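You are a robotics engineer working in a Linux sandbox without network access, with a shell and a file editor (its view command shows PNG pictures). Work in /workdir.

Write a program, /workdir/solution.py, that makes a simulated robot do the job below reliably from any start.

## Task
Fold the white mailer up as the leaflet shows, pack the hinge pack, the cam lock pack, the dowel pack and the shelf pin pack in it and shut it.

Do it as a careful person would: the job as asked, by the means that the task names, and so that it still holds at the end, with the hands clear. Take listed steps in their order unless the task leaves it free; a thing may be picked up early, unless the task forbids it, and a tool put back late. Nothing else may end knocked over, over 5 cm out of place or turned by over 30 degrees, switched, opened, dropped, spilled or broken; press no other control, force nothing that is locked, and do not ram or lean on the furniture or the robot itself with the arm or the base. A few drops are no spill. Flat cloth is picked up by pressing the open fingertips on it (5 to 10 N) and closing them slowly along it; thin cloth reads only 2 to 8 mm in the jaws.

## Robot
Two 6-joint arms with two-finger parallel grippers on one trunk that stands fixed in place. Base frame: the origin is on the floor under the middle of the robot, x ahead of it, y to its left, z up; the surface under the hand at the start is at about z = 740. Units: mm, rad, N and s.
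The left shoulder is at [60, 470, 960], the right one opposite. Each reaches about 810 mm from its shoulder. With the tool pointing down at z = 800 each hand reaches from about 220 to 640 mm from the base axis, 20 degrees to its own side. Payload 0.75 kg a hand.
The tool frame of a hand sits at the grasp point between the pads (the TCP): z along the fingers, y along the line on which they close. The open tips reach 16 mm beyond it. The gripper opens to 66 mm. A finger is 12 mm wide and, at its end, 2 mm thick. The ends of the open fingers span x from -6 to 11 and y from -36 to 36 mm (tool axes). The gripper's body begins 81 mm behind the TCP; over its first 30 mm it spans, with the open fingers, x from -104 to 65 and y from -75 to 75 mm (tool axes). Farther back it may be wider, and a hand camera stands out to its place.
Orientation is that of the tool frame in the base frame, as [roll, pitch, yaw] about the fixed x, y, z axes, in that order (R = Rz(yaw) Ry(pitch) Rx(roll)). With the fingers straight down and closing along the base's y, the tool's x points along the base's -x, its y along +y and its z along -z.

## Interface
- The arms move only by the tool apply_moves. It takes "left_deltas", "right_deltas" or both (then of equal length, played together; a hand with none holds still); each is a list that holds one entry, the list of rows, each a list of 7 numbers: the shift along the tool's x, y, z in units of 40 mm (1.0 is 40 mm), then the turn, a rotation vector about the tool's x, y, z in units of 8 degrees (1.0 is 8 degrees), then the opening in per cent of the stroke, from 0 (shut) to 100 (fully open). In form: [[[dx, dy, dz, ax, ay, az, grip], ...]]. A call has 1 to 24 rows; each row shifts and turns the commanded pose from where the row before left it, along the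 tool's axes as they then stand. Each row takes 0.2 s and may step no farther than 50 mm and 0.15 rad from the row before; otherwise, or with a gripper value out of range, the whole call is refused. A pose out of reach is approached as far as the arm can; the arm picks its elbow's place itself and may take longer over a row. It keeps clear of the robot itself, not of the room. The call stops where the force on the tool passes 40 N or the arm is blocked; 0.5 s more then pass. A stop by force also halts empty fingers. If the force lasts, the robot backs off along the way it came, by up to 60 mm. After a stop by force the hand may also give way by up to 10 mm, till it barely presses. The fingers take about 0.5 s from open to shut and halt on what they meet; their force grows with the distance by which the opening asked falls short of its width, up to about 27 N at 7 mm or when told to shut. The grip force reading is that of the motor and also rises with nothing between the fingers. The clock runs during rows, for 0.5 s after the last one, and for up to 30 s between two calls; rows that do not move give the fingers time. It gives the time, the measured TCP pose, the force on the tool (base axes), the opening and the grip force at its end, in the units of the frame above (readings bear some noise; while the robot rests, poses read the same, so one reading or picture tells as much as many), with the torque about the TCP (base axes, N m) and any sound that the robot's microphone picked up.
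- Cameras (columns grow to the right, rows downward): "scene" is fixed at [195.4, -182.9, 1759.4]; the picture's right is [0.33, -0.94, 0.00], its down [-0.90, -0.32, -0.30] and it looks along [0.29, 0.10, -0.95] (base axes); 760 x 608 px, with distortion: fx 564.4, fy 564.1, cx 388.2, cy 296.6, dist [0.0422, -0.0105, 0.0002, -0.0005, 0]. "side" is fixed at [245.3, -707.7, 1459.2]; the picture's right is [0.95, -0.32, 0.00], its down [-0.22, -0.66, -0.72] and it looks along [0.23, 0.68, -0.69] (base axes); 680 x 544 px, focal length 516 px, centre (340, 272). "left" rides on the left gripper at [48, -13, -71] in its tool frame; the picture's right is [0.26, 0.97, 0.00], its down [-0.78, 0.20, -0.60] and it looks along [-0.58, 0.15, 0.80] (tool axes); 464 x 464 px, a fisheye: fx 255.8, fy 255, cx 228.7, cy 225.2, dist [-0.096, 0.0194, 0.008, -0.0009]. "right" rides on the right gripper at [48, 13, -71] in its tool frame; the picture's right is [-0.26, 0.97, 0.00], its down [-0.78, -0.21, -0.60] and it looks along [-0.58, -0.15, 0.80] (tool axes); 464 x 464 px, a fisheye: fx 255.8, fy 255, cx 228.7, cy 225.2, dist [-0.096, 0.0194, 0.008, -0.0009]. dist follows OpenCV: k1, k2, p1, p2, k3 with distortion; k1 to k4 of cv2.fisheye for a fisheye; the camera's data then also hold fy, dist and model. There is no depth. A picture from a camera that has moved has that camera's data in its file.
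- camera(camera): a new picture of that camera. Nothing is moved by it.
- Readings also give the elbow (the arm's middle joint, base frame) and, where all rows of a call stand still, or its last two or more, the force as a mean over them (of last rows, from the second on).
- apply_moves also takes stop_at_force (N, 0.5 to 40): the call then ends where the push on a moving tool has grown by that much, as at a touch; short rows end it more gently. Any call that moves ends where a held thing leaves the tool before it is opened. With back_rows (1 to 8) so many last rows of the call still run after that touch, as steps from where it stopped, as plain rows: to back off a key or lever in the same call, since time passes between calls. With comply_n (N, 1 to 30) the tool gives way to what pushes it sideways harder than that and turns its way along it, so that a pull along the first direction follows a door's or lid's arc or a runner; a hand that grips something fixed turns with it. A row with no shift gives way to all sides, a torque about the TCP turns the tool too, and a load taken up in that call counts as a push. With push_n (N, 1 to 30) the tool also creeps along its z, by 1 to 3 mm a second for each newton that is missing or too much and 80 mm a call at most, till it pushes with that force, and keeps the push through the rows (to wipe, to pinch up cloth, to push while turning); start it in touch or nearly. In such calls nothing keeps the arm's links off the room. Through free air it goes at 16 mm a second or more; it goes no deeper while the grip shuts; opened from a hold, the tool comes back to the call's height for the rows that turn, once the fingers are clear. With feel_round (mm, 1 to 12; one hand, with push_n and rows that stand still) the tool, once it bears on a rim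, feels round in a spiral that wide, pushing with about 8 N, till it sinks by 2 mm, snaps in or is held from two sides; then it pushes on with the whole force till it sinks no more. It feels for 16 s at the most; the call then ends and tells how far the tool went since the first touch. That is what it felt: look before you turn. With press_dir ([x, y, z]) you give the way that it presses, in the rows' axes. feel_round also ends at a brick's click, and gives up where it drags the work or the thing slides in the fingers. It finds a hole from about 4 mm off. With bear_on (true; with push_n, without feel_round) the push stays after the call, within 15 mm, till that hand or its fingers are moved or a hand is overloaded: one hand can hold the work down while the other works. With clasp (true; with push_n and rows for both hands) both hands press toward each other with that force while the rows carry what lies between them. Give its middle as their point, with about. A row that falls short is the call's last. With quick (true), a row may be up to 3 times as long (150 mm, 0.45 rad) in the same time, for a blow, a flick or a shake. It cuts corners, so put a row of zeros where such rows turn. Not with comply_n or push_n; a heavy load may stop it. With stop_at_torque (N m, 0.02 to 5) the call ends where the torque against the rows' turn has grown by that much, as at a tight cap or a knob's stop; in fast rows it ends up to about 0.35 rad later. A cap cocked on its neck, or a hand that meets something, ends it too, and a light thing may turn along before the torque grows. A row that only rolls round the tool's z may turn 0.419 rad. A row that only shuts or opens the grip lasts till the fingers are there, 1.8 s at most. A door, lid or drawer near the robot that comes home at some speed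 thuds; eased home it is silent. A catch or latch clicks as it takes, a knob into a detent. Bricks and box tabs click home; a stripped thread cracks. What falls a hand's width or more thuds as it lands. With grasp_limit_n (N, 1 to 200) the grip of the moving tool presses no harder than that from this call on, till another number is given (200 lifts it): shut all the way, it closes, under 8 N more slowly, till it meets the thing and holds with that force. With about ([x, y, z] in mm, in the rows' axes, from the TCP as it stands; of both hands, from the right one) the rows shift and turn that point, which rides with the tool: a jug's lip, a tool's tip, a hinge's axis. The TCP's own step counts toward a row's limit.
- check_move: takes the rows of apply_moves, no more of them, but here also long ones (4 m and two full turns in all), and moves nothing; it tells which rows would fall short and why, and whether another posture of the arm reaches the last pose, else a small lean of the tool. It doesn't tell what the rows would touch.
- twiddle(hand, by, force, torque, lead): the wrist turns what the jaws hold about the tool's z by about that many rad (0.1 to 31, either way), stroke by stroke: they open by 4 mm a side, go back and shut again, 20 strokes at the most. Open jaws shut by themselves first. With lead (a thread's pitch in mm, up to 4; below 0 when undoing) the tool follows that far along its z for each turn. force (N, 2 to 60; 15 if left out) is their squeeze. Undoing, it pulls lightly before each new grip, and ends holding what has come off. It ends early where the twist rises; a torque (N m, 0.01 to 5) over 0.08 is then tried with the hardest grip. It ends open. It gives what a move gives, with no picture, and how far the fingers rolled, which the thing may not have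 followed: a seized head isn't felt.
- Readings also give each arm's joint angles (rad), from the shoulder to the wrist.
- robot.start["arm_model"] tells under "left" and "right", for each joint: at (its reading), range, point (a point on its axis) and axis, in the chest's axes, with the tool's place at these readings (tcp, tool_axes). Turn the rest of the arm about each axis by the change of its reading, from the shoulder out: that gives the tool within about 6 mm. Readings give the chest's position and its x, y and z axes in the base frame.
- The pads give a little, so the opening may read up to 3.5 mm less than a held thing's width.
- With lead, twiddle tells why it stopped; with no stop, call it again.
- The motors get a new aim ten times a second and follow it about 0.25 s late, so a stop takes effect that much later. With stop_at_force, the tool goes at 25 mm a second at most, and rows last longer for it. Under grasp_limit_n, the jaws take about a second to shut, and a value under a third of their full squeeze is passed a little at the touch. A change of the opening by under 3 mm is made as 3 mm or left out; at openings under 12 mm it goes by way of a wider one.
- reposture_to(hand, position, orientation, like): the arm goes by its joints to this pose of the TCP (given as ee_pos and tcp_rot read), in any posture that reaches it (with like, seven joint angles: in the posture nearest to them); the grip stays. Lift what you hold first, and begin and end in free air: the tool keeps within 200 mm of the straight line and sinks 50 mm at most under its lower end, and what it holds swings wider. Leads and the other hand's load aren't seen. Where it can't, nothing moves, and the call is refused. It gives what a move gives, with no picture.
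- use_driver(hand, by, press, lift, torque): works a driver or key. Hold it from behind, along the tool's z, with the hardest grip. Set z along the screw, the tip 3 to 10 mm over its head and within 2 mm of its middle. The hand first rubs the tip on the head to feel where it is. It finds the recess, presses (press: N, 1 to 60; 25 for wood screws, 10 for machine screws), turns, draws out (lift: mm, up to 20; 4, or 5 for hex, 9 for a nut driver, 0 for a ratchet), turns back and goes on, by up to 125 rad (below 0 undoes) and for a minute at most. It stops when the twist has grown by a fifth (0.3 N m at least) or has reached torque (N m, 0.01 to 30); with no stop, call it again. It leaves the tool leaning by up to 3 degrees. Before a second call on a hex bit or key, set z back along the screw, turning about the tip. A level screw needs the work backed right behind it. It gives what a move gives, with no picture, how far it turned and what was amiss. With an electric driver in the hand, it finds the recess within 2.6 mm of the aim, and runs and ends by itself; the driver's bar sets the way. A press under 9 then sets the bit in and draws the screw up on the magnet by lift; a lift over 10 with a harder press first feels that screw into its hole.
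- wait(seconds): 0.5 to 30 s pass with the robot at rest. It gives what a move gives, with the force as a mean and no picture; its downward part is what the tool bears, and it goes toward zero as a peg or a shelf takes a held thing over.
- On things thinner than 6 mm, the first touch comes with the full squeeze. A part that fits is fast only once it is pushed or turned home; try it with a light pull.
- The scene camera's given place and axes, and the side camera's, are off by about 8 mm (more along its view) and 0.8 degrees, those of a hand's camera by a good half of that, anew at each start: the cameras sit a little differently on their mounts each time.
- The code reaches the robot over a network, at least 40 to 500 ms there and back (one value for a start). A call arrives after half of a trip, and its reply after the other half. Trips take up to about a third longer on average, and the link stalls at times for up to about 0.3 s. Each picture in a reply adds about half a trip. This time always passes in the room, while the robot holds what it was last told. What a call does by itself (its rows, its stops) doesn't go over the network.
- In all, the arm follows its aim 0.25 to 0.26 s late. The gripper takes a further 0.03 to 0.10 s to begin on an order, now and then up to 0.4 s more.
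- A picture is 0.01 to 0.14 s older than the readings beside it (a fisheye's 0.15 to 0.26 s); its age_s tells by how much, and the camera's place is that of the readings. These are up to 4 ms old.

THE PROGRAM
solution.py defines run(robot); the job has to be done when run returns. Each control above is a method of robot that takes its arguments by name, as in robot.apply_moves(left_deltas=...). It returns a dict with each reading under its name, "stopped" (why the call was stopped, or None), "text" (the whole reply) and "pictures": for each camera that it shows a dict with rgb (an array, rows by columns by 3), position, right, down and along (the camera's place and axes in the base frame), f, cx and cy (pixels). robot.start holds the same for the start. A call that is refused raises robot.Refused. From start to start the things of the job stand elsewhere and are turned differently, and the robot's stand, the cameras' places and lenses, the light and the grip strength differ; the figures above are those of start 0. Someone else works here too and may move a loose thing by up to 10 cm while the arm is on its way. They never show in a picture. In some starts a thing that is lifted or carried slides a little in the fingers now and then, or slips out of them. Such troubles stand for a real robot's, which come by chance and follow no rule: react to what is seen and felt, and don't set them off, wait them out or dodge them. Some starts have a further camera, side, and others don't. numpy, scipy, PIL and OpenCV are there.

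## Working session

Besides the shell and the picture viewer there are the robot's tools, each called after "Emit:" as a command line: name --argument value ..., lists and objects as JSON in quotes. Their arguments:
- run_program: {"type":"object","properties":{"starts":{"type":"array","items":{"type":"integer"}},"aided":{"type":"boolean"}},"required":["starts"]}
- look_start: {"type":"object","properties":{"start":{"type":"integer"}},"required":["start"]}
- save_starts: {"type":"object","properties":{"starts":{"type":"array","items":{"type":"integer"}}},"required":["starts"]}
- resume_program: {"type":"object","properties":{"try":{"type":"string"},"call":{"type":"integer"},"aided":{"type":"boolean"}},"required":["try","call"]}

Start 0 reads:
time: 0.0
left_ee_pos: [347.3, 62.2, 979.4]
left_tcp_rot: [3.122, -0.014, 3.136]
left_ft_force: [-1.0, 0.7, -0.9]
left_torque: [0.02, -0.01, -0.01]
left_opening: 65.9
left_grip_force: 0.1
left_joint angles: [0.956, 0.532, 0.0, 1.068, 0.0, 1.566, 0.951]
left_elbow: [177.0, 303.0, 1188.0]
right_ee_pos: [358.7, -213.6, 1019.7]
right_tcp_rot: [-3.129, -0.016, -3.138]
right_ft_force: [0.3, -0.3, -0.8]
right_torque: [0.01, 0.05, -0.01]
right_opening: 65.9
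right_grip_force: 0.0
right_joint angles: [0.709, 0.134, 0.0, 1.536, 0.0, 1.492, 0.705]
right_elbow: [135.0, -405.0, 1249.1]
chest position: [-0.0, 0.0, 960.0]
chest axes: [[1.0, -0.0004, 0.0], [0.0004, 1.0, 0.0], [0.0, 0.0, 1.0]]
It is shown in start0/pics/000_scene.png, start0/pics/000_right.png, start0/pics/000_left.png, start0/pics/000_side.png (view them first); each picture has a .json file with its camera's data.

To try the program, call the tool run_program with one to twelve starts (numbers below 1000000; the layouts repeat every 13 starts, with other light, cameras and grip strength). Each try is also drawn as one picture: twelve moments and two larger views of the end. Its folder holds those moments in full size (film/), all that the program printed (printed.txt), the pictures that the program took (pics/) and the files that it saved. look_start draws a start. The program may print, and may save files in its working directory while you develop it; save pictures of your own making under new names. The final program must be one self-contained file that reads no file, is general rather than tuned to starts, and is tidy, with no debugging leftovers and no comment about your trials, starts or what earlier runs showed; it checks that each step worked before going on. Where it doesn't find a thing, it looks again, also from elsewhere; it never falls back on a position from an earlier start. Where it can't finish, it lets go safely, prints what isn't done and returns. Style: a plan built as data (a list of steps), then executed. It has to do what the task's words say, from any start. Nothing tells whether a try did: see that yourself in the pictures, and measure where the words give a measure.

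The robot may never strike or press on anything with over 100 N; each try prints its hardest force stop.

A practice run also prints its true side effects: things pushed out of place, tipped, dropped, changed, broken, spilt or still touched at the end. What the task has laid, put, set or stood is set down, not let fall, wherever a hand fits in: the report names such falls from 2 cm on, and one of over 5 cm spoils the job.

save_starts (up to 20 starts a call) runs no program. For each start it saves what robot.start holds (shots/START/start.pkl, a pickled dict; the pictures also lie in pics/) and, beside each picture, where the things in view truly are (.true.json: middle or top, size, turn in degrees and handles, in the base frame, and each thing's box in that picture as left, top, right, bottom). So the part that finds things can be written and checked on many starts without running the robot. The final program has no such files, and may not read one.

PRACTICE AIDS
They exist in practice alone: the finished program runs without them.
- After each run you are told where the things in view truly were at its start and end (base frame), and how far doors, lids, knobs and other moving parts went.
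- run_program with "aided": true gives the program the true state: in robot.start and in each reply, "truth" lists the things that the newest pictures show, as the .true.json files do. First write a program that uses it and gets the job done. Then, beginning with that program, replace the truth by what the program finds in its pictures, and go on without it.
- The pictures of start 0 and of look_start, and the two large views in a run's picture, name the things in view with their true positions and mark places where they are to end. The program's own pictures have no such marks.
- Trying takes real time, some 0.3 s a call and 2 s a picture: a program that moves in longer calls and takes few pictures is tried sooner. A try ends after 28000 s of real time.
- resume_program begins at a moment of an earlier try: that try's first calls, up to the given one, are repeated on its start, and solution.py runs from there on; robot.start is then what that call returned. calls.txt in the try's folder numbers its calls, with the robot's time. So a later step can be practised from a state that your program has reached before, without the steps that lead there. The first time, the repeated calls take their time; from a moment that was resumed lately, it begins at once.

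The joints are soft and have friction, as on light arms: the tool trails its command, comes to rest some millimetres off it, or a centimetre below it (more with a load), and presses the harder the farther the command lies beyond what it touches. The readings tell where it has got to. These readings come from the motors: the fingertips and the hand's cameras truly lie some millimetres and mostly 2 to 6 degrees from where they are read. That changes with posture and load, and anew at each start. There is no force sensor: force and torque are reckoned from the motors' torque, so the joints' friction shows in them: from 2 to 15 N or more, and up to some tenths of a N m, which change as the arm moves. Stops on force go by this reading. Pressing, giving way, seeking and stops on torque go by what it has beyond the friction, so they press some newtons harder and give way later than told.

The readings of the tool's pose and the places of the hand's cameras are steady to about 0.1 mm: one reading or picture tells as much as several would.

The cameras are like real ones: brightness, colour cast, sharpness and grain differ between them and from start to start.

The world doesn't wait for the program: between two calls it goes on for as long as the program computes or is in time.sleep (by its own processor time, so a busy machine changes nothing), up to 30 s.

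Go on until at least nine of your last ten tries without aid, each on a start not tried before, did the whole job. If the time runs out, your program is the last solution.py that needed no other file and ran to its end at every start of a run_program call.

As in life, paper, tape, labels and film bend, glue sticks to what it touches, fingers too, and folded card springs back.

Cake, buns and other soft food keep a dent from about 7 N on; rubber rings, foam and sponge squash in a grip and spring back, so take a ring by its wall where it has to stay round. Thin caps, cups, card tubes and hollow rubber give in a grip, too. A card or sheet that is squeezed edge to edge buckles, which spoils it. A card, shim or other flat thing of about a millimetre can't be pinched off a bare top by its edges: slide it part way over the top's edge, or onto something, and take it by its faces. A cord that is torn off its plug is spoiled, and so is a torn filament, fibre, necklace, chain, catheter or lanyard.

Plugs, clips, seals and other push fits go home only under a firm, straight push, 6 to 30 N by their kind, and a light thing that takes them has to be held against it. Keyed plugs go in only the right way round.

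```bash
cd /workdir; ls -laR . | head -60; nproc; free -g; python3 -c "import numpy, scipy, cv2, PIL; print(numpy.__version__, scipy.__version__, cv2.__version__, PIL.__version__)"; for f in start0/pics/*.json; do echo $f; cat $f; echo; done
```

```text
.:
total 16
drwxr-xr-x  4 agent agent 4096 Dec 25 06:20 .
drwxr-xr-x 22 root  root  4096 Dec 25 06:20 ..
drwxr-xr-x  2 agent agent 4096 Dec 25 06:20 pics
drwxr-xr-x  3 agent agent 4096 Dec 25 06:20 start0

./pics:
total 8
drwxr-xr-x 2 agent agent 4096 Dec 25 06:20 .
drwxr-xr-x 4 agent agent 4096 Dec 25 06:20 ..

./start0:
total 12
drwxr-xr-x 3 agent agent 4096 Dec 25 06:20 .
drwxr-xr-x 4 agent agent 4096 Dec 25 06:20 ..
drwxr-xr-x 2 agent agent 4096 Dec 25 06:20 pics

./start0/pics:
total 1824
drwxr-xr-x 2 agent agent   4096 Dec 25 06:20 .
drwxr-xr-x 3 agent agent   4096 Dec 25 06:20 ..
-rw-r--r-- 1 agent agent    268 Jan  1  1970 000_left.json
-rw-r--r-- 1 agent agent 326799 Jan  1  1970 000_left.png
-rw-r--r-- 1 agent agent    274 Jan  1  1970 000_right.json
-rw-r--r-- 1 agent agent 297379 Jan  1  1970 000_right.png
-rw-r--r-- 1 agent agent    275 Jan  1  1970 000_scene.json
-rw-r--r-- 1 agent agent 710080 Jan  1  1970 000_scene.png
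-rw-r--r-- 1 agent agent    195 Jan  1  1970 000_side.json
-rw-r--r-- 1 agent agent 501243 Jan  1  1970 000_side.png
2
               total        used        free      shared  buff/cache   available
Mem:               3           0           3           0           0           3
Swap:              0           0           0
2.3.5 1.16.1 4.12.0 12.3.0
start0/pics/000_left.json
{"position": [300.0, 47.3, 1051.2], "right": [-0.2499, 0.968, 0.022], "down": [0.7843, 0.1891, 0.5909], "along": [0.5678, 0.1649, -0.8065], "f": 255.8, "cx": 228.7, "cy": 225.2, "fy": 255.0, "dist": [-0.096, 0.0194, 0.008, -0.0009], "model": "fisheye", "age_s": 0.233}
start0/pics/000_right.json
{"position": [311.1, -199.8, 1090.2], "right": [0.2531, 0.9673, -0.0161], "down": [0.7844, -0.1955, 0.5887], "along": [0.5663, -0.1616, -0.8082], "f": 255.8, "cx": 228.7, "cy": 225.2, "fy": 255.0, "dist": [-0.096, 0.0194, 0.008, -0.0009], "model": "fisheye", "age_s": 0.202}
start0/pics/000_scene.json
{"position": [195.4, -182.9, 1759.4], "right": [0.334, -0.9426, 0.0], "down": [-0.8979, -0.3182, -0.3042], "along": [0.2867, 0.1016, -0.9526], "f": 564.4, "cx": 388.2, "cy": 296.6, "fy": 564.1, "dist": [0.0422, -0.0105, 0.0002, -0.0005, 0], "model": "radial", "age_s": 0.107}
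start0/pics/000_side.json
{"position": [245.3, -707.7, 1459.2], "right": [0.9469, -0.3216, 0.0], "down": [-0.2235, -0.6581, -0.719], "along": [0.2312, 0.6808, -0.695], "f": 515.9, "cx": 340.0, "cy": 272.0, "age_s": 0.084}
```

View /workdir/start0/pics/000_scene.png

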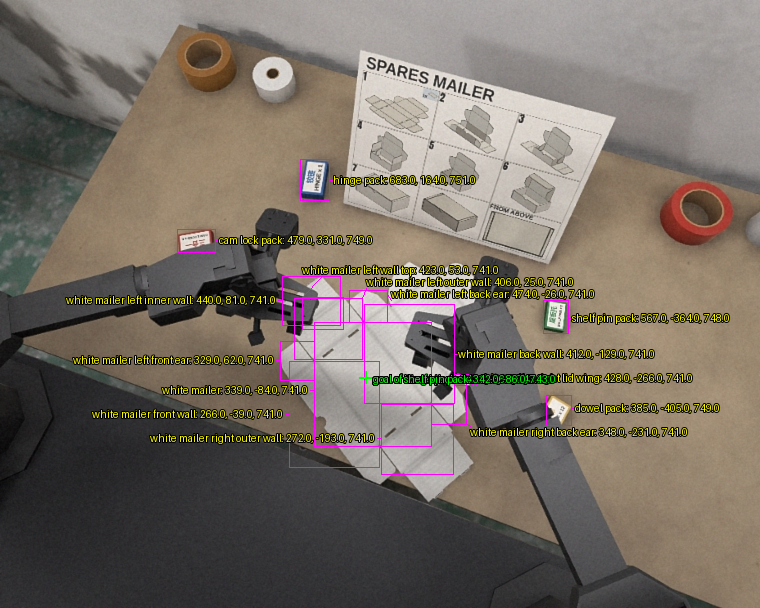

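View /workdir/start0/pics/000_side.png

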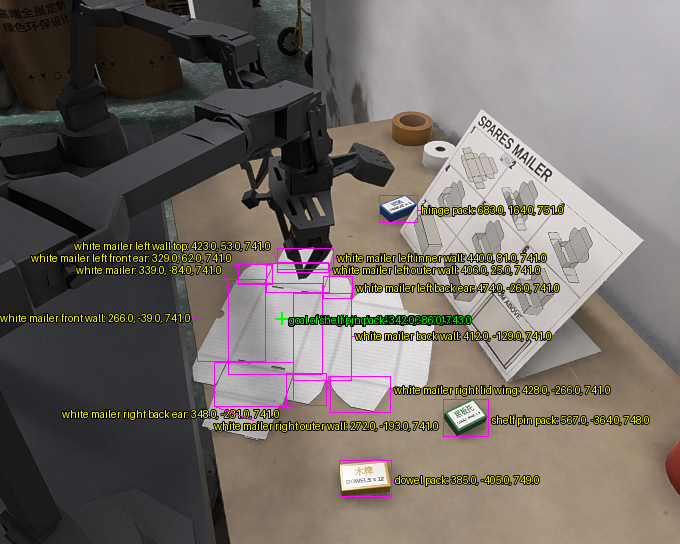

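View /workdir/start0/pics/000_left.png

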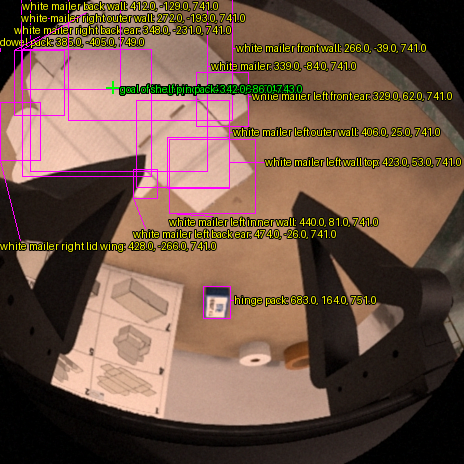

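View /workdir/start0/pics/000_right.png

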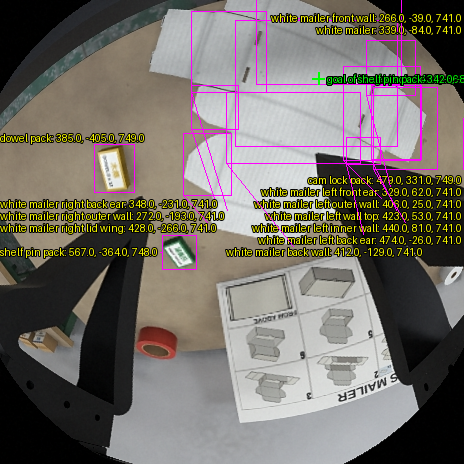

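Emit:
save_starts --starts '[0,1,2,3,4,5,6,7,8,9,10,11,12]'

```text
shots/0: start.pkl, pics/000_scene.true.json, pics/000_right.true.json, pics/000_left.true.json, pics/000_side.true.json
shots/1: start.pkl, pics/000_scene.true.json, pics/000_right.true.json, pics/000_left.true.json, pics/000_side.true.json
shots/2: start.pkl, pics/000_scene.true.json, pics/000_right.true.json, pics/000_left.true.json, pics/000_side.true.json
shots/3: start.pkl, pics/000_scene.true.json, pics/000_right.true.json, pics/000_left.true.json, pics/000_side.true.json
shots/4: start.pkl, pics/000_scene.true.json, pics/000_right.true.json, pics/000_left.true.json, pics/000_side.true.json
shots/5: start.pkl, pics/000_scene.true.json, pics/000_right.true.json, pics/000_left.true.json, pics/000_side.true.json
shots/6: start.pkl, pics/000_scene.true.json, pics/000_right.true.json, pics/000_left.true.json, pics/000_side.true.json
shots/7: start.pkl, pics/000_scene.true.json, pics/000_right.true.json, pics/000_left.true.json, pics/000_side.true.json
shots/8: start.pkl, pics/000_scene.true.json, pics/000_right.true.json, pics/000_left.true.json, pics/000_side.true.json
shots/9: start.pkl, pics/000_scene.true.json, pics/000_right.true.json, pics/000_left.true.json, pics/000_side.true.json
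shots/10: start.pkl, pics/000_scene.true.json, pics/000_right.true.json, pics/000_left.true.json, pics/000_side.true.json
shots/11: start.pkl, pics/000_scene.true.json, pics/000_right.true.json, pics/000_left.true.json, pics/000_side.true.json
shots/12: start.pkl, pics/000_scene.true.json, pics/000_right.true.json, pics/000_left.true.json, pics/000_side.true.json
```

```bash
cd /workdir; ls -R shots/0; for c in scene side left right; do echo $c; cat shots/0/pics/000_$c.true.json; echo; done; python3 -c "
import pickle
s=pickle.load(open('shots/0/start.pkl','rb'))
for k,v in s.items():
    if k=='pictures':
        for c,p in v.items(): print(c,{a:(b if a!='rgb' else b.shape) for a,b in p.items()})
    else: print(k,v)
"
```

```text
shots/0:
pics
start.pkl

shots/0/pics:
000_left.json
000_left.png
000_left.true.json
000_right.json
000_right.png
000_right.true.json
000_scene.json
000_scene.png
000_scene.true.json
000_side.json
000_side.png
000_side.true.json
scene
{"time_s": 0.0, "things": [{"name": "white mailer", "centre": [339.0, -84.0, 741.0], "size": [196.0, 113.0, 3.0], "yaw": -121.0, "tilt": 0, "foot_top_z": [740.0, 743.0], "box": [314, 322, 431, 446]}, {"name": "hinge pack", "centre": [683.0, 164.0, 751.0], "size": [76.0, 45.0, 22.0], "yaw": 13.0, "tilt": 0, "foot_top_z": [740.0, 762.0], "box": [300, 159, 329, 200]}, {"name": "white mailer inside", "top": [342.0, -86.0, 743.0], "size": [152.0, 86.0], "yaw": -121.0}, {"name": "cam lock pack", "centre": [479.0, 331.0, 749.0], "size": [64.0, 40.0, 18.0], "yaw": 121.0, "tilt": 0, "foot_top_z": [740.0, 758.0], "box": [177, 229, 215, 252]}, {"name": "dowel pack", "centre": [385.0, -405.0, 749.0], "size": [68.0, 38.0, 18.0], "yaw": -13.0, "tilt": 0, "foot_top_z": [740.0, 758.0], "box": [546, 395, 571, 425]}, {"name": "shelf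 pin pack", "centre": [567.0, -364.0, 748.0], "size": [55.0, 36.0, 17.0], "yaw": 8.0, "tilt": 0, "foot_top_z": [740.0, 757.0], "box": [543, 300, 568, 333]}, {"name": "white mailer left front ear", "centre": [329.0, 62.0, 741.0], "handles": [[343.0, 77.0, 741.0]], "moves": "turns", "axis": [0.85, -0.52, 0.0], "pivot": [314.0, 42.0, 741.0], "now": -0.0, "shut_open": [90.0, 0.0], "box": [280, 341, 314, 380]}, {"name": "white mailer left outer wall", "centre": [406.0, 25.0, 741.0], "moves": "turns", "axis": [0.85, -0.52, 0.0], "pivot": [390.0, 0.0, 741.0], "now": -0.0, "shut_open": [90.0, 0.0], "box": [294, 298, 362, 359]}, {"name": "white mailer left wall top", "centre": [423.0, 53.0, 741.0], "moves": "turns", "axis": [0.85, -0.52, 0.0], "pivot": [421.0, 50.0, 741.0], "now": 0.0, "shut_open": [90.0, 0.0], "box": [302, 297, 343, 329]}, {"name": "white mailer left inner wall", "centre": [440.0, 81.0, 741.0], "handles": [[451.0, 99.0, 741.0]], "moves": "turns", "axis": [0.85, -0.52, 0.0], "pivot": [424.0, 56.0, 741.0], "now": 0.0, "shut_open": [90.0, 0.0], "box": [282, 276, 340, 325]}, {"name": "white mailer front wall", "centre": [266.0, -39.0, 741.0], "moves": "turns", "axis": [0.52, 0.85, 0.0], "pivot": [291.0, -55.0, 741.0], "now": 0.0, "shut_open": [90.0, 0.0], "box": [289, 361, 379, 467]}, {"name": "white mailer right back ear", "centre": [348.0, -231.0, 741.0], "handles": [[335.0, -245.0, 741.0]], "moves": "turns", "axis": [-0.85, 0.52, 0.0], "pivot": [363.0, -210.0, 741.0], "now": 0.0, "shut_open": [90.0, 0.0], "box": [431, 383, 466, 424]}, {"name": "white mailer left back ear", "centre": [474.0, -26.0, 741.0], "handles": [[480.0, -7.0, 741.0]], "moves": "turns", "axis": [0.85, -0.52, 0.0], "pivot": [462.0, -48.0, 741.0], "now": 0.0, "shut_open": [90.0, 0.0], "box": [349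, 290, 387, 322]}, {"name": "white mailer right outer wall", "centre": [272.0, -193.0, 741.0], "moves": "turns", "axis": [-0.85, 0.52, 0.0], "pivot": [287.0, -168.0, 741.0], "now": -0.0, "shut_open": [90.0, 0.0], "box": [381, 404, 453, 474]}, {"name": "white mailer right lid wing", "centre": [428.0, -266.0, 741.0], "handles": [[427.0, -290.0, 741.0]], "moves": "turns", "axis": [-0.85, 0.52, 0.0], "pivot": [437.0, -246.0, 741.0], "now": 0.0, "shut_open": [90.0, 0.0], "box": [454, 374, 472, 385]}, {"name": "white mailer back wall", "centre": [412.0, -129.0, 741.0], "moves": "turns", "axis": [-0.52, -0.85, 0.0], "pivot": [387.0, -114.0, 741.0], "now": -0.0, "shut_open": [90.0, 0.0], "box": [364, 304, 454, 403]}]}
side
{"time_s": 0.0, "things": [{"name": "white mailer", "centre": [339.0, -84.0, 741.0], "size": [196.0, 113.0, 3.0], "yaw": -121.0, "tilt": 0, "foot_top_z": [740.0, 743.0], "box": [228, 283, 322, 374]}, {"name": "hinge pack", "centre": [683.0, 164.0, 751.0], "size": [76.0, 45.0, 22.0], "yaw": 13.0, "tilt": 0, "foot_top_z": [740.0, 762.0], "box": [379, 195, 417, 222]}, {"name": "white mailer inside", "top": [342.0, -86.0, 743.0], "size": [152.0, 86.0], "yaw": -121.0}, {"name": "cam lock pack", "centre": [479.0, 331.0, 749.0], "size": [64.0, 40.0, 18.0], "yaw": 121.0, "tilt": 0, "foot_top_z": [740.0, 758.0]}, {"name": "dowel pack", "centre": [385.0, -405.0, 749.0], "size": [68.0, 38.0, 18.0], "yaw": -13.0, "tilt": 0, "foot_top_z": [740.0, 758.0], "box": [339, 460, 391, 496]}, {"name": "shelf pin pack", "centre": [567.0, -364.0, 748.0], "size": [55.0, 36.0, 17.0], "yaw": 8.0, "tilt": 0, "foot_top_z": [740.0, 757.0], "box": [443, 399, 488, 436]}, {"name": "white mailer left front ear", "centre": [329.0, 62.0, 741.0], "handles": [[343.0, 77.0, 741.0]], "moves": "turns",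 "axis": [0.85, -0.52, 0.0], "pivot": [314.0, 42.0, 741.0], "now": -0.0, "shut_open": [90.0, 0.0], "box": [238, 264, 272, 284]}, {"name": "white mailer left outer wall", "centre": [406.0, 25.0, 741.0], "moves": "turns", "axis": [0.85, -0.52, 0.0], "pivot": [390.0, 0.0, 741.0], "now": -0.0, "shut_open": [90.0, 0.0], "box": [266, 263, 329, 292]}, {"name": "white mailer left wall top", "centre": [423.0, 53.0, 741.0], "moves": "turns", "axis": [0.85, -0.52, 0.0], "pivot": [421.0, 50.0, 741.0], "now": 0.0, "shut_open": [90.0, 0.0], "box": [277, 262, 328, 272]}, {"name": "white mailer left inner wall", "centre": [440.0, 81.0, 741.0], "handles": [[451.0, 99.0, 741.0]], "moves": "turns", "axis": [0.85, -0.52, 0.0], "pivot": [424.0, 56.0, 741.0], "now": 0.0, "shut_open": [90.0, 0.0], "box": [277, 248, 333, 269]}, {"name": "white mailer front wall", "centre": [266.0, -39.0, 741.0], "moves": "turns", "axis": [0.52, 0.85, 0.0], "pivot": [291.0, -55.0, 741.0], "now": 0.0, "shut_open": [90.0, 0.0], "box": [197, 279, 265, 361]}, {"name": "white mailer right back ear", "centre": [348.0, -231.0, 741.0], "handles": [[335.0, -245.0, 741.0]], "moves": "turns", "axis": [-0.85, 0.52, 0.0], "pivot": [363.0, -210.0, 741.0], "now": 0.0, "shut_open": [90.0, 0.0], "box": [286, 373, 326, 405]}, {"name": "white mailer left back ear", "centre": [474.0, -26.0, 741.0], "handles": [[480.0, -7.0, 741.0]], "moves": "turns", "axis": [0.85, -0.52, 0.0], "pivot": [462.0, -48.0, 741.0], "now": 0.0, "shut_open": [90.0, 0.0], "box": [323, 276, 352, 298]}, {"name": "white mailer right outer wall", "centre": [272.0, -193.0, 741.0], "moves": "turns", "axis": [-0.85, 0.52, 0.0], "pivot": [287.0, -168.0, 741.0], "now": -0.0, "shut_open": [90.0, 0.0], "box": [214, 362, 293, 406]}, {"name": "white mailer right lid wing",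 "centre": [428.0, -266.0, 741.0], "handles": [[427.0, -290.0, 741.0]], "moves": "turns", "axis": [-0.85, 0.52, 0.0], "pivot": [437.0, -246.0, 741.0], "now": 0.0, "shut_open": [90.0, 0.0], "box": [330, 376, 390, 412]}, {"name": "white mailer back wall", "centre": [412.0, -129.0, 741.0], "moves": "turns", "axis": [-0.52, -0.85, 0.0], "pivot": [387.0, -114.0, 741.0], "now": -0.0, "shut_open": [90.0, 0.0], "box": [293, 293, 351, 380]}]}
left
{"time_s": 0.0, "things": [{"name": "white mailer", "centre": [339.0, -84.0, 741.0], "size": [196.0, 113.0, 3.0], "yaw": -121.0, "tilt": 0, "foot_top_z": [740.0, 743.0], "box": [30, -5, 207, 171]}, {"name": "hinge pack", "centre": [683.0, 164.0, 751.0], "size": [76.0, 45.0, 22.0], "yaw": 13.0, "tilt": 0, "foot_top_z": [740.0, 762.0], "box": [203, 286, 230, 318]}, {"name": "white mailer inside", "top": [342.0, -86.0, 743.0], "size": [152.0, 86.0], "yaw": -121.0}, {"name": "cam lock pack", "centre": [479.0, 331.0, 749.0], "size": [64.0, 40.0, 18.0], "yaw": 121.0, "tilt": 0, "foot_top_z": [740.0, 758.0]}, {"name": "dowel pack", "centre": [385.0, -405.0, 749.0], "size": [68.0, 38.0, 18.0], "yaw": -13.0, "tilt": 0, "foot_top_z": [740.0, 758.0], "box": [-26, 80, -5, 124]}, {"name": "shelf pin pack", "centre": [567.0, -364.0, 748.0], "size": [55.0, 36.0, 17.0], "yaw": 8.0, "tilt": 0, "foot_top_z": [740.0, 757.0]}, {"name": "white mailer left front ear", "centre": [329.0, 62.0, 741.0], "handles": [[343.0, 77.0, 741.0]], "moves": "turns", "axis": [0.85, -0.52, 0.0], "pivot": [314.0, 42.0, 741.0], "now": -0.0, "shut_open": [90.0, 0.0], "box": [196, 72, 248, 126]}, {"name": "white mailer left outer wall", "centre": [406.0, 25.0, 741.0], "moves": "turns", "axis": [0.85, -0.52, 0.0], "pivot": [390.0, 0.0, 741.0], "now": -0.0, "shut_open": [90.0, 0.0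], "box": [136, 100, 229, 187]}, {"name": "white mailer left wall top", "centre": [423.0, 53.0, 741.0], "moves": "turns", "axis": [0.85, -0.52, 0.0], "pivot": [421.0, 50.0, 741.0], "now": 0.0, "shut_open": [90.0, 0.0], "box": [167, 137, 229, 188]}, {"name": "white mailer left inner wall", "centre": [440.0, 81.0, 741.0], "handles": [[451.0, 99.0, 741.0]], "moves": "turns", "axis": [0.85, -0.52, 0.0], "pivot": [424.0, 56.0, 741.0], "now": 0.0, "shut_open": [90.0, 0.0], "box": [169, 139, 255, 213]}, {"name": "white mailer front wall", "centre": [266.0, -39.0, 741.0], "moves": "turns", "axis": [0.52, 0.85, 0.0], "pivot": [291.0, -55.0, 741.0], "now": 0.0, "shut_open": [90.0, 0.0], "box": [68, -26, 232, 120]}, {"name": "white mailer right back ear", "centre": [348.0, -231.0, 741.0], "handles": [[335.0, -245.0, 741.0]], "moves": "turns", "axis": [-0.85, 0.52, 0.0], "pivot": [363.0, -210.0, 741.0], "now": 0.0, "shut_open": [90.0, 0.0], "box": [14, 50, 64, 115]}, {"name": "white mailer left back ear", "centre": [474.0, -26.0, 741.0], "handles": [[480.0, -7.0, 741.0]], "moves": "turns", "axis": [0.85, -0.52, 0.0], "pivot": [462.0, -48.0, 741.0], "now": 0.0, "shut_open": [90.0, 0.0], "box": [133, 169, 157, 198]}, {"name": "white mailer right outer wall", "centre": [272.0, -193.0, 741.0], "moves": "turns", "axis": [-0.85, 0.52, 0.0], "pivot": [287.0, -168.0, 741.0], "now": -0.0, "shut_open": [90.0, 0.0], "box": [21, -18, 120, 89]}, {"name": "white mailer right lid wing", "centre": [428.0, -266.0, 741.0], "handles": [[427.0, -290.0, 741.0]], "moves": "turns", "axis": [-0.85, 0.52, 0.0], "pivot": [437.0, -246.0, 741.0], "now": 0.0, "shut_open": [90.0, 0.0], "box": [0, 102, 40, 160]}, {"name": "white mailer back wall", "centre": [412.0, -129.0, 741.0], "moves": "turns", "axis": [-0.52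, -0.85, 0.0], "pivot": [387.0, -114.0, 741.0], "now": -0.0, "shut_open": [90.0, 0.0], "box": [22, 49, 151, 176]}]}
right
{"time_s": 0.0, "things": [{"name": "white mailer", "centre": [339.0, -84.0, 741.0], "size": [196.0, 113.0, 3.0], "yaw": -121.0, "tilt": 0, "foot_top_z": [740.0, 743.0], "box": [235, 20, 397, 146]}, {"name": "hinge pack", "centre": [683.0, 164.0, 751.0], "size": [76.0, 45.0, 22.0], "yaw": 13.0, "tilt": 0, "foot_top_z": [740.0, 762.0]}, {"name": "white mailer inside", "top": [342.0, -86.0, 743.0], "size": [152.0, 86.0], "yaw": -121.0}, {"name": "cam lock pack", "centre": [479.0, 331.0, 749.0], "size": [64.0, 40.0, 18.0], "yaw": 121.0, "tilt": 0, "foot_top_z": [740.0, 758.0], "box": [463, 118, 492, 165]}, {"name": "dowel pack", "centre": [385.0, -405.0, 749.0], "size": [68.0, 38.0, 18.0], "yaw": -13.0, "tilt": 0, "foot_top_z": [740.0, 758.0], "box": [94, 144, 134, 192]}, {"name": "shelf pin pack", "centre": [567.0, -364.0, 748.0], "size": [55.0, 36.0, 17.0], "yaw": 8.0, "tilt": 0, "foot_top_z": [740.0, 757.0], "box": [162, 235, 196, 269]}, {"name": "white mailer left front ear", "centre": [329.0, 62.0, 741.0], "handles": [[343.0, 77.0, 741.0]], "moves": "turns", "axis": [0.85, -0.52, 0.0], "pivot": [314.0, 42.0, 741.0], "now": -0.0, "shut_open": [90.0, 0.0], "box": [366, 40, 415, 95]}, {"name": "white mailer left outer wall", "centre": [406.0, 25.0, 741.0], "moves": "turns", "axis": [0.85, -0.52, 0.0], "pivot": [390.0, 0.0, 741.0], "now": -0.0, "shut_open": [90.0, 0.0], "box": [343, 66, 420, 160]}, {"name": "white mailer left wall top", "centre": [423.0, 53.0, 741.0], "moves": "turns", "axis": [0.85, -0.52, 0.0], "pivot": [421.0, 50.0, 741.0], "now": 0.0, "shut_open": [90.0, 0.0], "box": [371, 85, 421, 159]}, {"name": "white mailer left inner wall", "centre":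 [440.0, 81.0, 741.0], "handles": [[451.0, 99.0, 741.0]], "moves": "turns", "axis": [0.85, -0.52, 0.0], "pivot": [424.0, 56.0, 741.0], "now": 0.0, "shut_open": [90.0, 0.0], "box": [373, 87, 437, 169]}, {"name": "white mailer front wall", "centre": [266.0, -39.0, 741.0], "moves": "turns", "axis": [0.52, 0.85, 0.0], "pivot": [291.0, -55.0, 741.0], "now": 0.0, "shut_open": [90.0, 0.0], "box": [256, -11, 401, 84]}, {"name": "white mailer right back ear", "centre": [348.0, -231.0, 741.0], "handles": [[335.0, -245.0, 741.0]], "moves": "turns", "axis": [-0.85, 0.52, 0.0], "pivot": [363.0, -210.0, 741.0], "now": 0.0, "shut_open": [90.0, 0.0], "box": [191, 85, 238, 129]}, {"name": "white mailer left back ear", "centre": [474.0, -26.0, 741.0], "handles": [[480.0, -7.0, 741.0]], "moves": "turns", "axis": [0.85, -0.52, 0.0], "pivot": [462.0, -48.0, 741.0], "now": 0.0, "shut_open": [90.0, 0.0], "box": [346, 137, 380, 164]}, {"name": "white mailer right outer wall", "centre": [272.0, -193.0, 741.0], "moves": "turns", "axis": [-0.85, 0.52, 0.0], "pivot": [287.0, -168.0, 741.0], "now": -0.0, "shut_open": [90.0, 0.0], "box": [191, 11, 266, 92]}, {"name": "white mailer right lid wing", "centre": [428.0, -266.0, 741.0], "handles": [[427.0, -290.0, 741.0]], "moves": "turns", "axis": [-0.85, 0.52, 0.0], "pivot": [437.0, -246.0, 741.0], "now": 0.0, "shut_open": [90.0, 0.0], "box": [183, 133, 231, 195]}, {"name": "white mailer back wall", "centre": [412.0, -129.0, 741.0], "moves": "turns", "axis": [-0.52, -0.85, 0.0], "pivot": [387.0, -114.0, 741.0], "now": -0.0, "shut_open": [90.0, 0.0], "box": [226, 92, 360, 163]}]}
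stopped None
text time: 0.0
left_ee_pos: [347.3, 62.2, 979.4]
left_tcp_rot: [3.122, -0.014, 3.136]
left_ft_force: [-1.0, 0.7, -0.9]
left_torque: [0.02, -0.01, -0.01]
left_opening: 65.9
left_grip_force: 0.1
left_joint angles: [0.956, 0.532, 0.0, 1.068, 0.0, 1.566, 0.951]
left_elbow: [177.0, 303.0, 1188.0]
right_ee_pos: [358.7, -213.6, 1019.7]
right_tcp_rot: [-3.129, -0.016, -3.138]
right_ft_force: [0.3, -0.3, -0.8]
right_torque: [0.01, 0.05, -0.01]
right_opening: 65.9
right_grip_force: 0.0
right_joint angles: [0.709, 0.134, 0.0, 1.536, 0.0, 1.492, 0.705]
right_elbow: [135.0, -405.0, 1249.1]
chest position: [-0.0, 0.0, 960.0]
chest axes: [[1.0, -0.0004, 0.0], [0.0004, 1.0, 0.0], [0.0, 0.0, 1.0]]
time 0.0
left_ee_pos [347.3, 62.2, 979.4]
left_tcp_rot [3.122, -0.014, 3.136]
left_ft_force [-1.0, 0.7, -0.9]
left_torque [0.02, -0.01, -0.01]
left_opening 65.9
left_grip_force 0.1
left_joint angles [0.956, 0.532, 0.0, 1.068, 0.0, 1.566, 0.951]
left_elbow [177.0, 303.0, 1188.0]
right_ee_pos [358.7, -213.6, 1019.7]
right_tcp_rot [-3.129, -0.016, -3.138]
right_ft_force [0.3, -0.3, -0.8]
right_torque [0.01, 0.05, -0.01]
right_opening 65.9
right_grip_force 0.0
right_joint angles [0.709, 0.134, 0.0, 1.536, 0.0, 1.492, 0.705]
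right_elbow [135.0, -405.0, 1249.1]
chest position [-0.0, 0.0, 960.0]
chest axes [[1.0, -0.0004, 0.0], [0.0004, 1.0, 0.0], [0.0, 0.0, 1.0]]
scene {'position': array([ 195.4, -182.9, 1759.4]), 'right': array([ 0.334 , -0.9426,  0.    ]), 'down': array([-0.8979, -0.3182, -0.3042]), 'along': array([ 0.2867,  0.1016, -0.9526]), 'f': 564.4, 'cx': 388.2, 'cy': 296.6, 'fy': 564.1, 'dist': array([ 0.0422, -0.0105,  0.0002, -0.0005,  0.    ]), 'model': 'radial', 'age_s': 0.107, 'rgb': (608, 760, 3)}
right {'position': array([ 311.1, -199.8, 1090.2]), 'right': array([ 0.2531,  0.9673, -0.0161]), 'down': array([ 0.7844, -0.1955,  0.5887]), 'along': array([ 0.5663, -0.1616, -0.8082]), 'f': 255.8, 'cx': 228.7, 'cy': 225.2, 'fy': 255.0, 'dist': array([-0.096 ,  0.0194,  0.008 , -0.0009]), 'model': 'fisheye', 'age_s': 0.202, 'rgb': (464, 464, 3)}
left {'position': array([ 300. ,   47.3, 1051.2]), 'right': array([-0.2499,  0.968 ,  0.022 ]), 'down': array([0.7843, 0.1891, 0.5909]), 'along': array([ 0.5678,  0.1649, -0.8065]), 'f': 255.8, 'cx': 228.7, 'cy': 225.2, 'fy': 255.0, 'dist': array([-0.096 ,  0.0194,  0.008 , -0.0009]), 'model': 'fisheye', 'age_s': 0.233, 'rgb': (464, 464, 3)}
side {'position': array([ 245.3, -707.7, 1459.2]), 'right': array([ 0.9469, -0.3216,  0.    ]), 'down': array([-0.2235, -0.6581, -0.719 ]), 'along': array([ 0.2312,  0.6808, -0.695 ]), 'f': 515.9, 'cx': 340.0, 'cy': 272.0, 'age_s': 0.084, 'rgb': (544, 680, 3)}
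arm_model {'left': {'at': [0.95696, 0.53285, 0.0, 1.06779, 0.00087, 1.56539, 0.95068], 'range': [[-3.05433, 3.05433], [-1.81514, 1.22173], [0.0, 0.0], [0.03491, 3.10669], [-3.05433, 3.05433], [-1.8326, 2.19911], [-3.05433, 3.05433]], 'point': [[60.0, 470.0, -48.0], [60.0, 470.0, 0.0], [60.0, 470.0, 0.0], [177.3, 303.5, 228.2], [292.5, 140.1, 222.2], [350.0, 58.4, 219.2], [348.5, 60.4, 114.5]], 'axis': [[0.0, 0.0, -1.0], [0.8175, 0.576, 0.0], [0.0, 0.0, 0.0], [0.8175, 0.576, 0.0], [-0.5757, 0.8171, 0.0299], [0.8175, 0.576, -0.0009], [0.0148, -0.0195, 0.9997]], 'slides': [False, False, False, False, False, False, False], 'tcp': [347.2, 62.2, 19.5], 'tool_axes': [[-0.9999, 0.0054, 0.0141], [0.0057, 0.9998, 0.0194], [-0.014, 0.0195, -0.9997]]}, 'right': {'at': [0.7093, 0.13456, 0.0, 1.53606, 0.00035, 1.49156, 0.70494], 'range': [[-3.05433, 3.05433], [-1.81514, 1.22173], [0.0, 0.0], [0.03491, 3.10669], [-3.05433, 3.05433], [-1.8326, 2.19911], [-3.05433, 3.05433]], 'point': [[60.0, -470.0, -48.1], [60.0, -470.0, 0.0], [60.0, -470.0, 0.0], [135.3, -405.3, 289.3], [286.3, -275.7, 269.4], [361.8, -210.9, 259.4], [360.2, -212.3, 154.7]], 'axis': [[0.0, 0.0, 1.0], [-0.6513, 0.7588, 0.0], [0.0, 0.0, 0.0], [-0.6513, 0.7588, 0.0], [0.7551, 0.648, -0.0997], [-0.6512, 0.7589, 0.0004], [-0.0159, -0.0131, -0.9998]], 'slides': [False, False, False, False, False, False, False], 'tcp': [358.8, -213.6, 59.7], 'tool_axes': [[-0.9999, -0.0034, 0.0151], [-0.0036, 0.9999, -0.013], [-0.0151, -0.0131, -0.9998]]}}
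```

```bash
cd /workdir; mkdir -p tmp; python3 -c "
import cv2, numpy as np
ims=[cv2.imread(f'shots/{i}/pics/000_scene.png') for i in range(13)]
for i,im in enumerate(ims): print(i, im.shape)
def cell(im,i):
    im=cv2.resize(im,(640,512)); cv2.putText(im,str(i),(10,30),0,1,(0,255,255),2); return im
cs=[cell(im,i) for i,im in enumerate(ims)]
cv2.imwrite('tmp/a.png',np.vstack([np.hstack(cs[0:3]),np.hstack(cs[3:6])]))
cv2.imwrite('tmp/b.png',np.vstack([np.hstack(cs[6:9]),np.hstack(cs[9:12])]))
"
python3 - <<'E'
import json
for i in range(13):
    t=json.load(open(f'/workdir/shots/{i}/pics/000_scene.true.json'))
    print(i)
    for x in t['things']:
        if 'moves' not in x: print('   ',x['name'],x.get('centre',x.get('top')),x.get('size'),x.get('yaw'))
E
```

```text
0 (608, 760, 3)
1 (608, 760, 3)
2 (608, 760, 3)
3 (608, 760, 3)
4 (608, 760, 3)
5 (608, 760, 3)
6 (608, 760, 3)
7 (608, 760, 3)
8 (608, 760, 3)
9 (608, 760, 3)
10 (608, 760, 3)
11 (608, 760, 3)
12 (608, 760, 3)
0
    white mailer [339.0, -84.0, 741.0] [196.0, 113.0, 3.0] -121.0
    hinge pack [683.0, 164.0, 751.0] [76.0, 45.0, 22.0] 13.0
    white mailer inside [342.0, -86.0, 743.0] [152.0, 86.0] -121.0
    cam lock pack [479.0, 331.0, 749.0] [64.0, 40.0, 18.0] 121.0
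    dowel pack [385.0, -405.0, 749.0] [68.0, 38.0, 18.0] -13.0
    shelf pin pack [567.0, -364.0, 748.0] [55.0, 36.0, 17.0] 8.0
1
    white mailer [302.0, 1.0, 741.0] [196.0, 113.0, 3.0] -111.0
    hinge pack [290.0, 371.0, 751.0] [76.0, 45.0, 22.0] -83.0
    white mailer inside [306.0, 0.0, 743.0] [152.0, 86.0] -111.0
    cam lock pack [456.0, 302.0, 749.0] [64.0, 40.0, 18.0] 85.0
    dowel pack [433.0, -359.0, 749.0] [68.0, 38.0, 18.0] 56.0
    shelf pin pack [510.0, -232.0, 748.0] [55.0, 36.0, 17.0] -66.0
2
    white mailer [353.0, 53.0, 741.0] [196.0, 113.0, 3.0] -97.0
    hinge pack [400.0, 411.0, 751.0] [76.0, 45.0, 22.0] 124.0
    white mailer inside [357.0, 52.0, 743.0] [152.0, 86.0] -97.0
    cam lock pack [542.0, 285.0, 749.0] [64.0, 40.0, 18.0] 39.0
    dowel pack [350.0, -240.0, 749.0] [68.0, 38.0, 18.0] 116.0
    shelf pin pack [462.0, -212.0, 748.0] [55.0, 36.0, 17.0] 41.0
3
    white mailer [356.0, -56.0, 741.0] [196.0, 113.0, 3.0] -76.0
    hinge pack [509.0, 297.0, 751.0] [76.0, 45.0, 22.0] -142.0
    white mailer inside [360.0, -55.0, 743.0] [152.0, 86.0] -76.0
    cam lock pack [251.0, 288.0, 749.0] [64.0, 40.0, 18.0] -109.0
    dowel pack [251.0, -309.0, 749.0] [68.0, 38.0, 18.0] 49.0
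    shelf pin pack [547.0, -317.0, 748.0] [55.0, 36.0, 17.0] -9.0
4
    white mailer [330.0, 42.0, 741.0] [196.0, 113.0, 3.0] -86.0
    hinge pack [310.0, 368.0, 751.0] [76.0, 45.0, 22.0] -146.0
    white mailer inside [334.0, 42.0, 743.0] [152.0, 86.0] -86.0
    cam lock pack [442.0, 282.0, 749.0] [64.0, 40.0, 18.0] 2.0
    dowel pack [369.0, -250.0, 749.0] [68.0, 38.0, 18.0] 126.0
    shelf pin pack [506.0, -282.0, 748.0] [55.0, 36.0, 17.0] -17.0
5
    white mailer [366.0, -1.0, 741.0] [196.0, 113.0, 3.0] -57.0
    hinge pack [447.0, 282.0, 751.0] [76.0, 45.0, 22.0] 172.0
    white mailer inside [369.0, 2.0, 743.0] [152.0, 86.0] -57.0
    cam lock pack [416.0, 372.0, 749.0] [64.0, 40.0, 18.0] -59.0
    dowel pack [467.0, -377.0, 749.0] [68.0, 38.0, 18.0] 127.0
    shelf pin pack [529.0, -250.0, 748.0] [55.0, 36.0, 17.0] 14.0
6
    white mailer [357.0, -32.0, 741.0] [196.0, 113.0, 3.0] -115.0
    hinge pack [526.0, 344.0, 751.0] [76.0, 45.0, 22.0] -166.0
    white mailer inside [361.0, -34.0, 743.0] [152.0, 86.0] -115.0
    cam lock pack [401.0, 339.0, 749.0] [64.0, 40.0, 18.0] 7.0
    dowel pack [488.0, -304.0, 749.0] [68.0, 38.0, 18.0] -102.0
    shelf pin pack [260.0, -329.0, 748.0] [55.0, 36.0, 17.0] 141.0
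7
    white mailer [331.0, -77.0, 741.0] [196.0, 113.0, 3.0] -79.0
    hinge pack [374.0, 339.0, 751.0] [76.0, 45.0, 22.0] 109.0
    white mailer inside [335.0, -76.0, 743.0] [152.0, 86.0] -79.0
    cam lock pack [455.0, 289.0, 749.0] [64.0, 40.0, 18.0] 99.0
    dowel pack [312.0, -379.0, 749.0] [68.0, 38.0, 18.0] -11.0
    shelf pin pack [450.0, -321.0, 748.0] [55.0, 36.0, 17.0] -158.0
8
    white mailer [311.0, 79.0, 741.0] [196.0, 113.0, 3.0] -127.0
    hinge pack [431.0, 451.0, 751.0] [76.0, 45.0, 22.0] -54.0
    white mailer inside [314.0, 77.0, 743.0] [152.0, 86.0] -127.0
    cam lock pack [458.0, 341.0, 749.0] [64.0, 40.0, 18.0] 115.0
    dowel pack [369.0, -223.0, 749.0] [68.0, 38.0, 18.0] 82.0
    shelf pin pack [522.0, -258.0, 748.0] [55.0, 36.0, 17.0] 5.0
9
    white mailer [355.0, 50.0, 741.0] [196.0, 113.0, 3.0] -94.0
    hinge pack [574.0, 369.0, 751.0] [76.0, 45.0, 22.0] -149.0
    white mailer inside [359.0, 50.0, 743.0] [152.0, 86.0] -94.0
    cam lock pack [477.0, 402.0, 749.0] [64.0, 40.0, 18.0] 91.0
    dowel pack [315.0, -303.0, 749.0] [68.0, 38.0, 18.0] 132.0
    shelf pin pack [462.0, -208.0, 748.0] [55.0, 36.0, 17.0] 160.0
10
    white mailer [369.0, 10.0, 741.0] [196.0, 113.0, 3.0] -57.0
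    hinge pack [669.0, 235.0, 751.0] [76.0, 45.0, 22.0] -156.0
    white mailer inside [372.0, 12.0, 743.0] [152.0, 86.0] -57.0
    cam lock pack [550.0, 311.0, 749.0] [64.0, 40.0, 18.0] -87.0
    dowel pack [435.0, -266.0, 749.0] [68.0, 38.0, 18.0] 14.0
    shelf pin pack [444.0, -342.0, 748.0] [55.0, 36.0, 17.0] -43.0
11
    white mailer [318.0, 57.0, 741.0] [196.0, 113.0, 3.0] -115.0
    hinge pack [585.0, 295.0, 751.0] [76.0, 45.0, 22.0] -37.0
    white mailer inside [322.0, 55.0, 743.0] [152.0, 86.0] -115.0
    cam lock pack [372.0, 356.0, 749.0] [64.0, 40.0, 18.0] 152.0
    dowel pack [240.0, -283.0, 749.0] [68.0, 38.0, 18.0] 128.0
    shelf pin pack [572.0, -230.0, 748.0] [55.0, 36.0, 17.0] -81.0
12
    white mailer [334.0, -58.0, 741.0] [196.0, 113.0, 3.0] -102.0
    hinge pack [334.0, 317.0, 751.0] [76.0, 45.0, 22.0] -4.0
    white mailer inside [338.0, -59.0, 743.0] [152.0, 86.0] -102.0
    cam lock pack [534.0, 303.0, 749.0] [64.0, 40.0, 18.0] 19.0
    dowel pack [509.0, -427.0, 749.0] [68.0, 38.0, 18.0] -140.0
    shelf pin pack [469.0, -291.0, 748.0] [55.0, 36.0, 17.0] 36.0
```

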